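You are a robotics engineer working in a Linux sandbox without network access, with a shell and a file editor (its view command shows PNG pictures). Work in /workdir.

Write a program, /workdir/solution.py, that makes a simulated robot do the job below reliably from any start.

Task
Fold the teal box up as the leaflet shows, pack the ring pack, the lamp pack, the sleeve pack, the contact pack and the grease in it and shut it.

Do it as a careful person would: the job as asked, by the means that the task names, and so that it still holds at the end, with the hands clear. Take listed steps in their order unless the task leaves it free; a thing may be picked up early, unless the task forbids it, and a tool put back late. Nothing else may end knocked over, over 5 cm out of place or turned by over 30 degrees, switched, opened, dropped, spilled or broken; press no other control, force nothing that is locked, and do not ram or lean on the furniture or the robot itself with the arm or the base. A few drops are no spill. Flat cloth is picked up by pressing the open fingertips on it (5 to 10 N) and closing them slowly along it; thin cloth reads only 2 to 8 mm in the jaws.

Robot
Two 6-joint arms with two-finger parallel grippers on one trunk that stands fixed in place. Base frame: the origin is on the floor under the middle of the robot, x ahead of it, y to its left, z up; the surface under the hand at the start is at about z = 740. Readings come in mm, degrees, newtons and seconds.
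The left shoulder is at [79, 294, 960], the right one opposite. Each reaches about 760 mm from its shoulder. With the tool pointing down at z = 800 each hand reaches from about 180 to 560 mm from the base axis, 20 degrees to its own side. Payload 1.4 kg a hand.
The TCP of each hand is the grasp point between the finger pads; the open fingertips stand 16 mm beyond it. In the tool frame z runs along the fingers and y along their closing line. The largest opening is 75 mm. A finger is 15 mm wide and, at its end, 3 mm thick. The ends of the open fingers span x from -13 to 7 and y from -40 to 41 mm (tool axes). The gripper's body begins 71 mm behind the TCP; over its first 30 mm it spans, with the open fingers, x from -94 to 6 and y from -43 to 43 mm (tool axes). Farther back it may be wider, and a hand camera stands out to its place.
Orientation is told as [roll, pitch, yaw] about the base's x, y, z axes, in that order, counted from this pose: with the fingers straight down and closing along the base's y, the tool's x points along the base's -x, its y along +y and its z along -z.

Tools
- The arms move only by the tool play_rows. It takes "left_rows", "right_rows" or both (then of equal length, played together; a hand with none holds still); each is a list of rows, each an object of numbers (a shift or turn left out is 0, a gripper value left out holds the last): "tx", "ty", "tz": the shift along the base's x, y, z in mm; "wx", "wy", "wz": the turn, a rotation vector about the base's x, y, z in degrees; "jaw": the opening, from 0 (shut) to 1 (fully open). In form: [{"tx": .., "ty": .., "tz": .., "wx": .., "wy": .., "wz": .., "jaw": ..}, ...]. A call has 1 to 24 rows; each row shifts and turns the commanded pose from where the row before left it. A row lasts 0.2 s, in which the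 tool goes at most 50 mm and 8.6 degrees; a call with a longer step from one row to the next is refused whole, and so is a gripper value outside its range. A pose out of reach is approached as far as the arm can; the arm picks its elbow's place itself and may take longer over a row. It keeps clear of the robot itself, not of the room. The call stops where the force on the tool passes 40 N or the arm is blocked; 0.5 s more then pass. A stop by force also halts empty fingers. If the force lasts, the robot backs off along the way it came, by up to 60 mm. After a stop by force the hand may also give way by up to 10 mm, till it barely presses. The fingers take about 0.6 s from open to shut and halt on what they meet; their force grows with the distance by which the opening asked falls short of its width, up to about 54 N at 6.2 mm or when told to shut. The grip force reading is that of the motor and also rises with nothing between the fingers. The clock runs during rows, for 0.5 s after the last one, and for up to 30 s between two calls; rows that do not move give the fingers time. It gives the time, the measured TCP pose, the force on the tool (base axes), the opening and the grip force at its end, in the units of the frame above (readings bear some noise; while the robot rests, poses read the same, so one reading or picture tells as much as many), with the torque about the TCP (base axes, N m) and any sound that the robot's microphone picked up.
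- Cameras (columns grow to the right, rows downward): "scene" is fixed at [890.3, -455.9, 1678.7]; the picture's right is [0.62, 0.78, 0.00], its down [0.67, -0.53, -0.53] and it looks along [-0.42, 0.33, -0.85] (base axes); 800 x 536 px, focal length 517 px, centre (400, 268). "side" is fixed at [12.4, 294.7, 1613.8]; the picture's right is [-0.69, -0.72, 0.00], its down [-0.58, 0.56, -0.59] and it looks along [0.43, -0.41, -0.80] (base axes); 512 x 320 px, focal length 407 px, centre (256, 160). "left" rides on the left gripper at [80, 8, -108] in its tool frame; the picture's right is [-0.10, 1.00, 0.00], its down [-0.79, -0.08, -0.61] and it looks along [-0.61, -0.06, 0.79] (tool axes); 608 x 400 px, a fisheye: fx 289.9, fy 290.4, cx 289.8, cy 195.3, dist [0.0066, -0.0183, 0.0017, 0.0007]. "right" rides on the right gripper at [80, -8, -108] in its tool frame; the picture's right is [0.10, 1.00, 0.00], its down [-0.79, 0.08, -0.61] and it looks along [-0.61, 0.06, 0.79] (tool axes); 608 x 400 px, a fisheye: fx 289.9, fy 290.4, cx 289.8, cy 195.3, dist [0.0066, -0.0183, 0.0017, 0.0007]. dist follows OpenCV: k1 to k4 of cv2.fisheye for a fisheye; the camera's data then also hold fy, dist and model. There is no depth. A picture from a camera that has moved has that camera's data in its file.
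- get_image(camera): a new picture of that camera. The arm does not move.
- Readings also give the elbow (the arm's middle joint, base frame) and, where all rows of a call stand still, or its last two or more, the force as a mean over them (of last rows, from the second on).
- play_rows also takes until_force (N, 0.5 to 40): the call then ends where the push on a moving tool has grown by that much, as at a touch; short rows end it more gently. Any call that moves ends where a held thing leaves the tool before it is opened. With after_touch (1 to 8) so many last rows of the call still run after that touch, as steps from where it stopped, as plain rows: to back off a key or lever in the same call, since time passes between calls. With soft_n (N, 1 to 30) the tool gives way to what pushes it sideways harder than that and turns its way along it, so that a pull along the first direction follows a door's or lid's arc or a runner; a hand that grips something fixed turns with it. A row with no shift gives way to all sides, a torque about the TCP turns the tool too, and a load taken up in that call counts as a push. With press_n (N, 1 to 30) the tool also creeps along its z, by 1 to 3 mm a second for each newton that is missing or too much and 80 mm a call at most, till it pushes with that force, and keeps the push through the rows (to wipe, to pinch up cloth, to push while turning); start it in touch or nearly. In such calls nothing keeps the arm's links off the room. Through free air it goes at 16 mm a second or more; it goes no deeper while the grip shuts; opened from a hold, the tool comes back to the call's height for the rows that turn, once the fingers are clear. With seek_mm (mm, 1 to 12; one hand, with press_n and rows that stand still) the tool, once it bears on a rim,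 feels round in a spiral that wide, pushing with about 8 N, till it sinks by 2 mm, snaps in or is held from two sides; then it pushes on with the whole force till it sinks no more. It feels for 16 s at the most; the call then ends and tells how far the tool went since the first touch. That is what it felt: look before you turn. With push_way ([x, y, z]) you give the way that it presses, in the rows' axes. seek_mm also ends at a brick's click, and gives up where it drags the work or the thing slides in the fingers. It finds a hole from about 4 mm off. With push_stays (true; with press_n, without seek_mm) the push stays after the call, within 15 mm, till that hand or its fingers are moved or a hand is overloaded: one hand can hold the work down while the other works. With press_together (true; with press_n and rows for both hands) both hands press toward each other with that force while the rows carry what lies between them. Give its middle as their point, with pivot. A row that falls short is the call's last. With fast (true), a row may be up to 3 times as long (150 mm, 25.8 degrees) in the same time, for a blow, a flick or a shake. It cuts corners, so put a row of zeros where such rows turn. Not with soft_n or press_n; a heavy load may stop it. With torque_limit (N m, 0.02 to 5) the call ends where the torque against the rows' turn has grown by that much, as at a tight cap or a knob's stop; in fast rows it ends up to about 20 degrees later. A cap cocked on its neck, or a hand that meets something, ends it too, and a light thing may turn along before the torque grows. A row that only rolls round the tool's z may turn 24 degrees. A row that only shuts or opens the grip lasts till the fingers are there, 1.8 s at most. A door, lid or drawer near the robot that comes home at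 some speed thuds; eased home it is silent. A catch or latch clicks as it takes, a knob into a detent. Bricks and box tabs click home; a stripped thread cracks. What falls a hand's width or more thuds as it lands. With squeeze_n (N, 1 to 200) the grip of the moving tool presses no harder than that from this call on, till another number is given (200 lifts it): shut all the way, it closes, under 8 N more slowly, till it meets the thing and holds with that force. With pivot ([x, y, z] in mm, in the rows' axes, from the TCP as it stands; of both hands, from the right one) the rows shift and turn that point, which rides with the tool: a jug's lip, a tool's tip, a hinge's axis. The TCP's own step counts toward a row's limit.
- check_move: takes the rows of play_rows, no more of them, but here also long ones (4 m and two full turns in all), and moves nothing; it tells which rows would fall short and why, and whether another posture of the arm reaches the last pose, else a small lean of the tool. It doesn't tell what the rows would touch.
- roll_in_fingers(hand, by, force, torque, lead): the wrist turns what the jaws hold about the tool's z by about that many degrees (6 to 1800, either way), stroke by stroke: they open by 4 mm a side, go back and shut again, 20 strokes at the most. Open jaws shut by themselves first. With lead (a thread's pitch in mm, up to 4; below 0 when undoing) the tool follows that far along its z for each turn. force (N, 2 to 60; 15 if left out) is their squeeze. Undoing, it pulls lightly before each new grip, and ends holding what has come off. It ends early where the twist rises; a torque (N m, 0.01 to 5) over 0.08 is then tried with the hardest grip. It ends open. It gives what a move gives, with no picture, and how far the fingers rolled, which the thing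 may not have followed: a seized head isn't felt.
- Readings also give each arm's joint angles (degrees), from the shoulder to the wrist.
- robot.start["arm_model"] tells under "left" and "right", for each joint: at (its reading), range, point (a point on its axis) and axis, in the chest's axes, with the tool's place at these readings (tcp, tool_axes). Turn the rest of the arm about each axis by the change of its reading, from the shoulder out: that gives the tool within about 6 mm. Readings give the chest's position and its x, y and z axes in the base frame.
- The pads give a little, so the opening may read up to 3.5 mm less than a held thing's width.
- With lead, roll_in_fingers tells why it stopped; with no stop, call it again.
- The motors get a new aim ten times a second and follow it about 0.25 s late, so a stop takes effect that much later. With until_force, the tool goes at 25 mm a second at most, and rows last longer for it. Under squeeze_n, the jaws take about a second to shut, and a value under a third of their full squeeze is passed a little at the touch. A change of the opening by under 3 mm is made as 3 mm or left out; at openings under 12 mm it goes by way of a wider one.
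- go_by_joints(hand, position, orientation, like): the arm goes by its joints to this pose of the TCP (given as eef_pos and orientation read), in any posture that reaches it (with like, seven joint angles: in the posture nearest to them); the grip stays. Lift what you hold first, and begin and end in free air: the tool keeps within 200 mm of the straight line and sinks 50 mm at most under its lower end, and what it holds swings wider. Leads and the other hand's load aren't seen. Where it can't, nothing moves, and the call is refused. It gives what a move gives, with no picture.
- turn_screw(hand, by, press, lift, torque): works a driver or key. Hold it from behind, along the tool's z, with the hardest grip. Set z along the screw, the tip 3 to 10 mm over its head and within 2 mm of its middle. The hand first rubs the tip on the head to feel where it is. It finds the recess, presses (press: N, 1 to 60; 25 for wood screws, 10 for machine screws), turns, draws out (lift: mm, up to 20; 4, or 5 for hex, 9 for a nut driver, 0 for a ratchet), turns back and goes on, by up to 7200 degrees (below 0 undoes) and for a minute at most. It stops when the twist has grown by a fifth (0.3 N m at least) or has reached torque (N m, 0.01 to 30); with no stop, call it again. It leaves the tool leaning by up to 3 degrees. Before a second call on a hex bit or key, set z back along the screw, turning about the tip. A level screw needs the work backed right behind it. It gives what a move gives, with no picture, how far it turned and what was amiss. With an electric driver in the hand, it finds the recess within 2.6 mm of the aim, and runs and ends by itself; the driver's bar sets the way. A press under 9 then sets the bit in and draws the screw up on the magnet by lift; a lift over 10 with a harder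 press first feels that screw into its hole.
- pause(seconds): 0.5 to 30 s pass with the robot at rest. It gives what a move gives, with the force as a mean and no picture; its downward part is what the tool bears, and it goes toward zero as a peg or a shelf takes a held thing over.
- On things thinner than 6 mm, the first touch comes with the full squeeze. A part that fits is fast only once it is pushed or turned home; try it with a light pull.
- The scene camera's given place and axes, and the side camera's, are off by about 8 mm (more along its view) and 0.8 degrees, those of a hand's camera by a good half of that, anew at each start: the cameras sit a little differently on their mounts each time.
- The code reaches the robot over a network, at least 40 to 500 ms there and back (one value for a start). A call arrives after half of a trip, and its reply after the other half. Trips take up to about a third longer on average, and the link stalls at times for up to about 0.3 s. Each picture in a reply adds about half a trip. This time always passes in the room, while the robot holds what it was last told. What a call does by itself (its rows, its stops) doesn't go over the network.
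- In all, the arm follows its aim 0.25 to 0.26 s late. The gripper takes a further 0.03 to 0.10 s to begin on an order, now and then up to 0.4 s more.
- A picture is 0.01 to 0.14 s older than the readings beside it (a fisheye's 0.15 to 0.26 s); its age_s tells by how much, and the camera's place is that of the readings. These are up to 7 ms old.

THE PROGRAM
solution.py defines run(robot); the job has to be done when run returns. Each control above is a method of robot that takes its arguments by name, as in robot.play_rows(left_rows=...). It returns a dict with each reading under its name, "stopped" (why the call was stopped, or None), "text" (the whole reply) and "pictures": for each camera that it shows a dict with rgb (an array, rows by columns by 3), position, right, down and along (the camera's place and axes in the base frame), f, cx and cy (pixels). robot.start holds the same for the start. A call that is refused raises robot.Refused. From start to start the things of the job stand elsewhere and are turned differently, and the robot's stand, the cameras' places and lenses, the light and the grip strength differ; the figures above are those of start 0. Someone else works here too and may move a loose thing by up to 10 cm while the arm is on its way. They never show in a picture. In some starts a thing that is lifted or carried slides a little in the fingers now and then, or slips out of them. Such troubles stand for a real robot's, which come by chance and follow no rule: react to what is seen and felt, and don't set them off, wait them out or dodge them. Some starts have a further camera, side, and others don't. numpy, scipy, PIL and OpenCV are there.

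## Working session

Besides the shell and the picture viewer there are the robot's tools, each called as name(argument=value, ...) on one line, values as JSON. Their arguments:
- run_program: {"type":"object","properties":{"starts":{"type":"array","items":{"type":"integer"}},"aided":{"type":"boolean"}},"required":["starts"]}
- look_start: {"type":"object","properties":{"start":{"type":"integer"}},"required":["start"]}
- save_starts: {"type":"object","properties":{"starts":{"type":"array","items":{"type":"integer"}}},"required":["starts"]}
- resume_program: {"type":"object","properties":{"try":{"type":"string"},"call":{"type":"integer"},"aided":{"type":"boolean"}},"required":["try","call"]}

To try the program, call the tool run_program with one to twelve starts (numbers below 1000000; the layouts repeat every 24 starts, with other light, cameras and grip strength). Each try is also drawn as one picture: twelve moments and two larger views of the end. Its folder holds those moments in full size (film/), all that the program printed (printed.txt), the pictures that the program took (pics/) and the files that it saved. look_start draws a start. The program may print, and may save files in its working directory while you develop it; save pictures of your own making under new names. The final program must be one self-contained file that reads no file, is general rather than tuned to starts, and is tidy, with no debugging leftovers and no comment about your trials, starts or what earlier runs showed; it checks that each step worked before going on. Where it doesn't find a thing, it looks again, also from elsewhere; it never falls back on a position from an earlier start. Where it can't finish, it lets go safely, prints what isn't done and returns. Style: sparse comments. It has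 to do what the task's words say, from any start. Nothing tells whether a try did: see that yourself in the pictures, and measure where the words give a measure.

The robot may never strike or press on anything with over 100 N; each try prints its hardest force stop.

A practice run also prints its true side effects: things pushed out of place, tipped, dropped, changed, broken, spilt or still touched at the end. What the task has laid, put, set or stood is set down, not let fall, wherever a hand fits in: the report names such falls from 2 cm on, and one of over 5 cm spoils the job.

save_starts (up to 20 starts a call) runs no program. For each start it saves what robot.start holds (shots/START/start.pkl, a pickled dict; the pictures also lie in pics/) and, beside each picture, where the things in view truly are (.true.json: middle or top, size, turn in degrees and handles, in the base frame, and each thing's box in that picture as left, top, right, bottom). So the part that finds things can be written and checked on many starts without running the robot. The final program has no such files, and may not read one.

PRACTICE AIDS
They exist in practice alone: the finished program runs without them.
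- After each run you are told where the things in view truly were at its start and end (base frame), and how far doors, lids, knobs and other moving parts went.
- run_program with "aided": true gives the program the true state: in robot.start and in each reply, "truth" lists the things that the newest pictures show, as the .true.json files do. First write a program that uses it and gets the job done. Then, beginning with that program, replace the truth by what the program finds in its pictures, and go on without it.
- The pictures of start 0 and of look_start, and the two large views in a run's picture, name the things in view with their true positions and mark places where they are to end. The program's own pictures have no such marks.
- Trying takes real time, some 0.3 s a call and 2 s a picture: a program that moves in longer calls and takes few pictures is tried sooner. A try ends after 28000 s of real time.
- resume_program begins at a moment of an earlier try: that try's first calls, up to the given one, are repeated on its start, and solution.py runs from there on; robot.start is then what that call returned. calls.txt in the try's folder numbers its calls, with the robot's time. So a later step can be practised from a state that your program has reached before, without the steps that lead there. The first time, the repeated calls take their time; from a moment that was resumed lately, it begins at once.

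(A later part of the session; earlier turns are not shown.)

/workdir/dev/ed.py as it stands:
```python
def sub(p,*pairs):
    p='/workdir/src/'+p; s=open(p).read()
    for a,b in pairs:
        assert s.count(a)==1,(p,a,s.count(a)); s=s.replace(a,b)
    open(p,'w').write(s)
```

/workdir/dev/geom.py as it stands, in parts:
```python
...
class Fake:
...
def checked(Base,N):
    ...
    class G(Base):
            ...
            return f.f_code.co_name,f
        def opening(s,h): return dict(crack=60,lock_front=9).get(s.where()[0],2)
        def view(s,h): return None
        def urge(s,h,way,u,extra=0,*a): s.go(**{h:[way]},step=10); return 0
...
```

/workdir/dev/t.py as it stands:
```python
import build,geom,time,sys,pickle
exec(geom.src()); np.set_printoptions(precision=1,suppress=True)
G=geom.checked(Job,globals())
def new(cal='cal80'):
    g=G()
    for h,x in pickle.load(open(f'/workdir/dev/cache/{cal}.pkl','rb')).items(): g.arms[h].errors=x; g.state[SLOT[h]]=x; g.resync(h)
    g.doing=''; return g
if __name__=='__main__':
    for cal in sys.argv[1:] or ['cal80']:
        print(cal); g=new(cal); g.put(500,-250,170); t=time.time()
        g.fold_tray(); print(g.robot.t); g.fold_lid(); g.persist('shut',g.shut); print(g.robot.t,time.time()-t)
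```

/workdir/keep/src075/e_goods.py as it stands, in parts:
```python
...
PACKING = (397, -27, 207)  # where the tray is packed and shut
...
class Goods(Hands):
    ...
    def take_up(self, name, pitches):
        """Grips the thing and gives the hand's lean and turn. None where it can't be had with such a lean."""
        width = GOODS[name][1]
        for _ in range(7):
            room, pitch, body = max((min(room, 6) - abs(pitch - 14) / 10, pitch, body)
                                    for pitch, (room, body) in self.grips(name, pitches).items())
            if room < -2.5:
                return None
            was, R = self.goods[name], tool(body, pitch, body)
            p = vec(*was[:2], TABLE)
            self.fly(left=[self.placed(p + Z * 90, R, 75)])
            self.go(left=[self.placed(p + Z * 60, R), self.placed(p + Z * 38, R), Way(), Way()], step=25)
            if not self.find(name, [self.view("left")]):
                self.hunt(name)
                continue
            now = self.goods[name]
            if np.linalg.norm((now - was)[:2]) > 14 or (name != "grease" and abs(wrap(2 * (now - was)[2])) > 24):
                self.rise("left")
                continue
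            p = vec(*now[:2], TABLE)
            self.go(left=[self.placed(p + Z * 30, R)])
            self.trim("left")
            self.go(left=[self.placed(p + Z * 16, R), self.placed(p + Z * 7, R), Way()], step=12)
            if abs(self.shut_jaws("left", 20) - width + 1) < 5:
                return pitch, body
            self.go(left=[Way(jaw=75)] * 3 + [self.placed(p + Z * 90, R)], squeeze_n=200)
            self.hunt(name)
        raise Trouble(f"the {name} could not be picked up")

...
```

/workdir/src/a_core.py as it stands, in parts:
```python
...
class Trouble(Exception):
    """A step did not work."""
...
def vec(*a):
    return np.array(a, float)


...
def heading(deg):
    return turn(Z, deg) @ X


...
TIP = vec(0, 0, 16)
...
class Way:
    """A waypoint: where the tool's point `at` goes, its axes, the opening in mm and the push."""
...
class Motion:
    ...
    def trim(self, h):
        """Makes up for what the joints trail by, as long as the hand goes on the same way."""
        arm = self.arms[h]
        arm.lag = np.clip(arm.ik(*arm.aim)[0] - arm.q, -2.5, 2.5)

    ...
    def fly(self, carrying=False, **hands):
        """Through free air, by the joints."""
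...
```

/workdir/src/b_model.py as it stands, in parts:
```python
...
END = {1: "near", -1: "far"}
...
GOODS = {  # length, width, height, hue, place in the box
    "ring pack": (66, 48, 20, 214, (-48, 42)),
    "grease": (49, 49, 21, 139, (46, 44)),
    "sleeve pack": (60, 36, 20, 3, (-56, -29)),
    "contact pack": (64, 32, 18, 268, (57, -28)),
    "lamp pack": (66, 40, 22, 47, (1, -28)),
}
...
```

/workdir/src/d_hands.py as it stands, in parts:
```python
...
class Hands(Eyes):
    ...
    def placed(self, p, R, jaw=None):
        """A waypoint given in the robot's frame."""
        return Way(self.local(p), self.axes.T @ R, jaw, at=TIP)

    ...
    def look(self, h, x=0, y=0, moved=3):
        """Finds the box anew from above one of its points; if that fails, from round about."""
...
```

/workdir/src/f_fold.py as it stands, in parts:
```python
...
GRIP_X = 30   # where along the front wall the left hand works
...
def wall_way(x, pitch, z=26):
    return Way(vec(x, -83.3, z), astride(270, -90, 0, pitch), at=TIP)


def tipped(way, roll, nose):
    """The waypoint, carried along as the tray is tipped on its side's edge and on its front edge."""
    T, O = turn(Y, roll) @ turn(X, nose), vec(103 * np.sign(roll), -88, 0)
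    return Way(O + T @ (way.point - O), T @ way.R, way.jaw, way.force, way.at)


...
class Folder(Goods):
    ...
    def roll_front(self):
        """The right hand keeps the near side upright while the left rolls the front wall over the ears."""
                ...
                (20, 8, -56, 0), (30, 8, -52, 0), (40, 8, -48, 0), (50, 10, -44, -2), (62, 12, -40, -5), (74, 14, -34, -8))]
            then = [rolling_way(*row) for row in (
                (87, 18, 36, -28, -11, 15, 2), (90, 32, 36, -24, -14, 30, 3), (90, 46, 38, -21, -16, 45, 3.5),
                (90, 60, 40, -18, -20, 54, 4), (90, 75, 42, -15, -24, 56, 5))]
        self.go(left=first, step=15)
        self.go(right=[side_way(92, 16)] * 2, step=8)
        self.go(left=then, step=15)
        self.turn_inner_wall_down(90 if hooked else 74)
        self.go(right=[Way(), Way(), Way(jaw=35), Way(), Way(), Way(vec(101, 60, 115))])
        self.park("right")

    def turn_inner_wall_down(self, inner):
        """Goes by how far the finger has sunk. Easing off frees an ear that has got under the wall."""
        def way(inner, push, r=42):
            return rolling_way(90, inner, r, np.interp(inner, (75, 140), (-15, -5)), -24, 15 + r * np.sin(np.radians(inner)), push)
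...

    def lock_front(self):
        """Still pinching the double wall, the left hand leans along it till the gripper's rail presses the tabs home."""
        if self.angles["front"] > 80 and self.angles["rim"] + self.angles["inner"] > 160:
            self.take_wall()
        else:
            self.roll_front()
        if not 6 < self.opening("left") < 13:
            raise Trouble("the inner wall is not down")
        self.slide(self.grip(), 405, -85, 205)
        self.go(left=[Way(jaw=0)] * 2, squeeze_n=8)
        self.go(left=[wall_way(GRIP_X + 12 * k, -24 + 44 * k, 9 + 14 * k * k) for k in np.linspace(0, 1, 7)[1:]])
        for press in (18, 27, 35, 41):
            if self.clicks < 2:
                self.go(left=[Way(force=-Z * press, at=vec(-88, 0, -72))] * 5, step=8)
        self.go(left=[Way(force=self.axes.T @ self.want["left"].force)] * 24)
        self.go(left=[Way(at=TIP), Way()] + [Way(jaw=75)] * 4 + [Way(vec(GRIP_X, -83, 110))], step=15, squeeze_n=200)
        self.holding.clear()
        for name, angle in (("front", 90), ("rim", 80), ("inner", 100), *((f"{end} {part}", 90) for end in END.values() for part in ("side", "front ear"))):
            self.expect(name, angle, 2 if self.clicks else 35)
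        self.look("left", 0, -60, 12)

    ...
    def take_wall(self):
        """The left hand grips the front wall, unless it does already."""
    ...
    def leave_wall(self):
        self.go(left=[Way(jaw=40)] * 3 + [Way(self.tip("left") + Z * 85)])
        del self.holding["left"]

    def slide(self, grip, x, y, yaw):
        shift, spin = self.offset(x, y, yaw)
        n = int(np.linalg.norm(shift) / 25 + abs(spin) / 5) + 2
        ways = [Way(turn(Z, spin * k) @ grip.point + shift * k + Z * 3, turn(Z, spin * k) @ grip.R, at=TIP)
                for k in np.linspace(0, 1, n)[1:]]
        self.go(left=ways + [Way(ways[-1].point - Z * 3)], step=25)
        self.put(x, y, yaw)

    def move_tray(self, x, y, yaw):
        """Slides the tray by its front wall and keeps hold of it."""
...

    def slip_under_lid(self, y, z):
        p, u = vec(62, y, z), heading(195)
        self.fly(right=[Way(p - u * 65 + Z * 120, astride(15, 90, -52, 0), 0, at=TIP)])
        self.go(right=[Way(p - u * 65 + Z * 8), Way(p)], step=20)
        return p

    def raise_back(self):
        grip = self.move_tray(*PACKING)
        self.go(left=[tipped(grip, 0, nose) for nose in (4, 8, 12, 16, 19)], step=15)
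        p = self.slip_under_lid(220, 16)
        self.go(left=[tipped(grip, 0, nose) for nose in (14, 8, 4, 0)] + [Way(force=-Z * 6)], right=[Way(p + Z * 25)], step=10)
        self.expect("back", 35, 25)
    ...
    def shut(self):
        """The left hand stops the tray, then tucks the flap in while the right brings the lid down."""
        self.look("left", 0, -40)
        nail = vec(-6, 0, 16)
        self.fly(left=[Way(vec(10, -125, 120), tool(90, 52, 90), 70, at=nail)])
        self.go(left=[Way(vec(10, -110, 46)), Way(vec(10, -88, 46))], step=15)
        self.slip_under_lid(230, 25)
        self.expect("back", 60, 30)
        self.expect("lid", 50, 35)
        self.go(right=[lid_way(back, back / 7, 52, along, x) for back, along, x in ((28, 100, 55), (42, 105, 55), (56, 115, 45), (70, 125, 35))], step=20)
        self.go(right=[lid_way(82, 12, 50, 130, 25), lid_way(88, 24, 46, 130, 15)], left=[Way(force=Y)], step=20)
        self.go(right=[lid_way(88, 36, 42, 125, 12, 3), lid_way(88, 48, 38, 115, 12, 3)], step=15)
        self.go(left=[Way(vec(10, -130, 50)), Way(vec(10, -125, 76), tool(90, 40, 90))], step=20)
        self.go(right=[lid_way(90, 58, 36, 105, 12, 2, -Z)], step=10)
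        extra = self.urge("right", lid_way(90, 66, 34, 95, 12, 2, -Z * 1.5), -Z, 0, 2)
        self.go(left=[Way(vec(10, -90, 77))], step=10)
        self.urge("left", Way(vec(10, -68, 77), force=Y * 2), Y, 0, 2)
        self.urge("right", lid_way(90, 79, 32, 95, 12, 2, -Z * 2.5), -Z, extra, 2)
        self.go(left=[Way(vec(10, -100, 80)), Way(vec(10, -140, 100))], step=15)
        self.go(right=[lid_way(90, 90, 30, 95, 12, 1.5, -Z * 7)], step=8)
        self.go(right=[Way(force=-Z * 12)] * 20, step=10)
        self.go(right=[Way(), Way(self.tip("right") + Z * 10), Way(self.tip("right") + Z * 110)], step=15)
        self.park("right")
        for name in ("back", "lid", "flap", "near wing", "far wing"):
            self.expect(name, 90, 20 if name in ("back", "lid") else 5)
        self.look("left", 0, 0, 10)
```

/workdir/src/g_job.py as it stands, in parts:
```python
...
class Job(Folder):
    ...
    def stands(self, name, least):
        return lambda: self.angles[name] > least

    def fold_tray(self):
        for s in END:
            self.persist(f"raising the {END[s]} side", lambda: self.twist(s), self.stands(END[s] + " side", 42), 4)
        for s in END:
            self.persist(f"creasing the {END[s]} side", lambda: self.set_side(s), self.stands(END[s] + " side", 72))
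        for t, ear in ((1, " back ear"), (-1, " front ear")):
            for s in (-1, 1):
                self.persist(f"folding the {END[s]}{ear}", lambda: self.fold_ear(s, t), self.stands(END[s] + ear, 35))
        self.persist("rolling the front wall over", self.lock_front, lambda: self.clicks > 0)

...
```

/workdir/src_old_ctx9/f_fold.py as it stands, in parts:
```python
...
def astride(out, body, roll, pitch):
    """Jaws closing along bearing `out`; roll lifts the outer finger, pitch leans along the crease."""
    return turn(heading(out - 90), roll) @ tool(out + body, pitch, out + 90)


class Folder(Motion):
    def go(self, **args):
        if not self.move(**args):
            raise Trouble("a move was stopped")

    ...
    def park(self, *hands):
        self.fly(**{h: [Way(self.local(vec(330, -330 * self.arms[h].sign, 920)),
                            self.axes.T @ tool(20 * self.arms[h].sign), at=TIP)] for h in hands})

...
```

```bash
cd /workdir/dev; cat > /tmp/e1.py <<'E'
from ed import sub
sub('f_fold.py',("""        self.go(right=[Way(), Way(), Way(jaw=35), Way(), Way(), Way(vec(101, 60, 115))])
""","""        self.go(right=[Way(), Way(), Way(jaw=35), Way(), Way(), Way(vec(101, 55, 40), astride(0, -90, 0, -28)),
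                       Way(vec(101, 66, 68)), Way(vec(101, 90, 110))], step=25)
"""),
('''    def lock_front(self):
        """Still pinching the double wall, the left hand leans along it till the gripper's rail presses the tabs home."""
        if self.angles["front"] > 80 and self.angles["rim"] + self.angles["inner"] > 160:
            self.take_wall()
        else:
            self.roll_front()
        if not 6 < self.opening("left") < 13:
            raise Trouble("the inner wall is not down")
        self.slide(self.grip(), 405, -85, 205)
        self.go(left=[Way(jaw=0)] * 2, squeeze_n=8)
        self.go(left=[wall_way(GRIP_X + 12 * k, -24 + 44 * k, 9 + 14 * k * k) for k in np.linspace(0, 1, 7)[1:]])
        for press in (18, 27, 35, 41):
            if self.clicks < 2:
                self.go(left=[Way(force=-Z * press, at=vec(-88, 0, -72))] * 5, step=8)
        self.go(left=[Way(force=self.axes.T @ self.want["left"].force)] * 24)
        self.go(left=[Way(at=TIP), Way()] + [Way(jaw=75)] * 4 + [Way(vec(GRIP_X, -83, 110))], step=15, squeeze_n=200)
        self.holding.clear()
''','''    def press_tabs(self, x, pitch, z):
        """Pinching the double wall lightly, the left hand leans along it till the gripper's rail bears on the rim."""
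        self.go(left=[Way(jaw=0)] * 2, squeeze_n=8)
        self.go(left=[wall_way(x + (42 - x) * k, pitch + (20 - pitch) * k, z + (23 - z) * k * k) for k in np.linspace(0, 1, 7)[1:]])
        for press in (18, 28, 35, 41):
            if press < 30 or self.clicks < 2:
                self.go(left=[Way(force=-Z * press, at=vec(-88, 0, -72))] * 5, step=8)
        self.go(left=[Way(force=self.axes.T @ self.want["left"].force)] * 24)
        self.go(left=[Way(at=TIP), Way()] + [Way(jaw=75)] * 4 + [Way(vec(GRIP_X, -83, 110))], step=15, squeeze_n=200)
        self.holding.clear()

    def lock_front(self):
        upright = self.angles["front"] > 78
        if upright:
            self.take_wall()
        else:
            self.roll_front()
        if not 6 < self.opening("left") < 13:
            raise Trouble("the inner wall is not down")
        self.slide(self.grip(), 405, -85, 205)
        self.press_tabs(*((35, -15, 26) if upright else (GRIP_X, -24, 9)))
'''),
('''    def slip_under_lid(self, y, z):
        p, u = vec(62, y, z), heading(195)
        self.fly(right=[Way(p - u * 65 + Z * 120, astride(15, 90, -52, 0), 0, at=TIP)])
        self.go(right=[Way(p - u * 65 + Z * 8), Way(p)], step=20)
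        return p

    def raise_back(self):
        grip = self.move_tray(*PACKING)
        self.go(left=[tipped(grip, 0, nose) for nose in (4, 8, 12, 16, 19)], step=15)
        p = self.slip_under_lid(220, 16)
''','''    def slip_under_lid(self, p, grip=None):
        """The right hand comes down beside the lid and reaches under it. Given a grip, the left tips the tray for that."""
        beside = p + heading(15) * 65
        self.fly(right=[Way(beside + Z * 120, astride(15, 90, -52, 0), 0, at=TIP)])
        if grip:
            self.go(left=[tipped(grip, 0, nose) for nose in (4, 8, 12, 16, 19)], step=15)
        self.go(right=[Way(beside + Z * 8), Way(p)], step=20)

    def raise_back(self):
        grip, p = self.move_tray(*PACKING), vec(62, 220, 16)
        self.slip_under_lid(p, grip)
'''),
('''        self.park("right")
        self.leave_wall()
        self.look("left", 0, 20, 8)
''','''        self.park("right")
        # All the handling lets the tabs creep up.
        self.press_tabs(25, -12, 26)
        self.look("left", 0, 20, 14)
'''),
("self.slip_under_lid(230, 25)","self.slip_under_lid(vec(62, 230, 25))"))
sub('b_model.py',("(-48, 42)","(-48, 37)"),("(46, 44)","(46, 40)"),("(-56, -29)","(-56, -34)"),("(57, -28)","(57, -32)"),("(1, -28)","(1, -31)"))
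sub('e_goods.py',("""            self.go(left=[self.placed(p + Z * 30, R)])
            self.trim("left")
            self.go(left=[self.placed(p + Z * 16, R), self.placed(p + Z * 7, R), Way()], step=12)
""","""            self.go(left=[self.placed(p + Z * 34, R), Way()], step=8)
            self.trim("left")
            self.go(left=[self.placed(p + Z * 16, R)], step=12)
            self.urge("left", self.placed(p + Z * 7, R), -Z, 0, 4, 14)
"""))
sub('g_job.py',("""self.stands(END[s] + " side", 72))""","""self.stands(END[s] + " side", 67 - 3 * s))"""))
E
PYTHONPATH=. python3 /tmp/e1.py; sed -i 's/dict(crack=60,lock_front=9)/dict(crack=60,lock_front=9,press_tabs=9)/' geom.py; python3 t.py cal80 2>&1 | grep -v "turn_inner\|ear/\|side/" | cut -c1-120;  python3 t.py cal104 2>&1 | grep  "room\|gap" | cut -c1-120; cat s6.py | head -20
```

```text
cal80
  rolling the front wall over/rise:728 body 2 rRBe
  rolling the front wall over/slide:1365 body 2 lI
  rolling the front wall over/press_tabs:1316 body 2 lI
  rolling the front wall over/press_tabs:1317 body 1 lI
  rolling the front wall over/press_tabs:1320 body 1 lI
  rolling the front wall over/press_tabs:1320 body -19 ltable
  rolling the front wall over/press_tabs:1320 body -34 ltable
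  rolling the front wall over/press_tabs:1320 body -34 ltable
  rolling the front wall over/press_tabs:1321 body -34 ltable
  rolling the front wall over/press_tabs:1322 room 2l-j4 body -4 ltable
313.3000000000001
  creasing the back ears/sweep:1240 body 3 rRw
  creasing the back ears/sweep:1242 body 4 rRw
  creasing the wings/hold:720 body 1 lR
  creasing the wings/rise:728 body 1 lRFe
  raising the back wall/press_tabs:1320 body 1 lT
  raising the back wall/press_tabs:1320 body -3 ltable
  raising the back wall/press_tabs:1321 body -3 ltable
  raising the back wall/press_tabs:1322 body 1 lF
587.8000000000001 5.350139617919922
  creasing the far side/lay:1207 gap 13 
  creasing the far side/lay:1208 gap 14 
  rolling the front wall over/press_tabs:1322 room 2l-j4 body -4 ltable
# offline: re-chart from a run's survey pictures, plan parking, draw
from t import *; import glob
def load_view(d):
    k=dict(d['pic'],rgb=cv2.imdecode(d['png'],1)); a=None
    if d['hand']: a=Arm(d['hand']); a.q=d['q']
    return View(k,d['hand'],a)
class H(G):
    def find(s,name,views,*a,**k): return True
    def view(s,h): return None
    def take_up(s,name,p): s.w=GOODS[name][1]-1; r=super().take_up(name,p); s.log+=f" {name[:2]}{r and tuple(map(int,r))}"; return r
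    def spot_for(s,*a): r=super().spot_for(*a); s.log+=f"->{tuple(map(int,r))}"; s.taken=a[1]; return r
    def opening(s,h): return s.w
if __name__=='__main__':
  ims=[]
  for d in sorted(glob.glob(f'/workdir/runs/{sys.argv[1]}_*')):
    st=pickle.loads(pickle.load(open(d+'/states.pkl','rb'))[1]); P=[p for p in pickle.load(open(d+'/pics.pkl','rb')) if p['hand'] and p['n']<=st['n']]
    V=[load_view(p) for p in P][-10:]
    g=H(); g.doing=''; g.log=''; g.w=2; g.lim=(1,14,-99); g.state=st['state'].copy(); g.put(*g.state[BOX]); g.goods=st['goods']; g.packed=set(); g.taken=None
    for h in HANDS: g.arms[h].errors=g.state[SLOT[h]]; g.resync(h)
    g.chart(V); was={n:g.corners(n) for n in GOODS}
```

```bash
cd /workdir; sed -i 's/self.placed(p + Z \* 7, R), -Z, 0, 4, 14)/self.placed(p + Z * 7, R), -Z, 0, 4, 8)/' src/e_goods.py; python3 dev/build.py LIMIT=100
```

```text
(no output)
```

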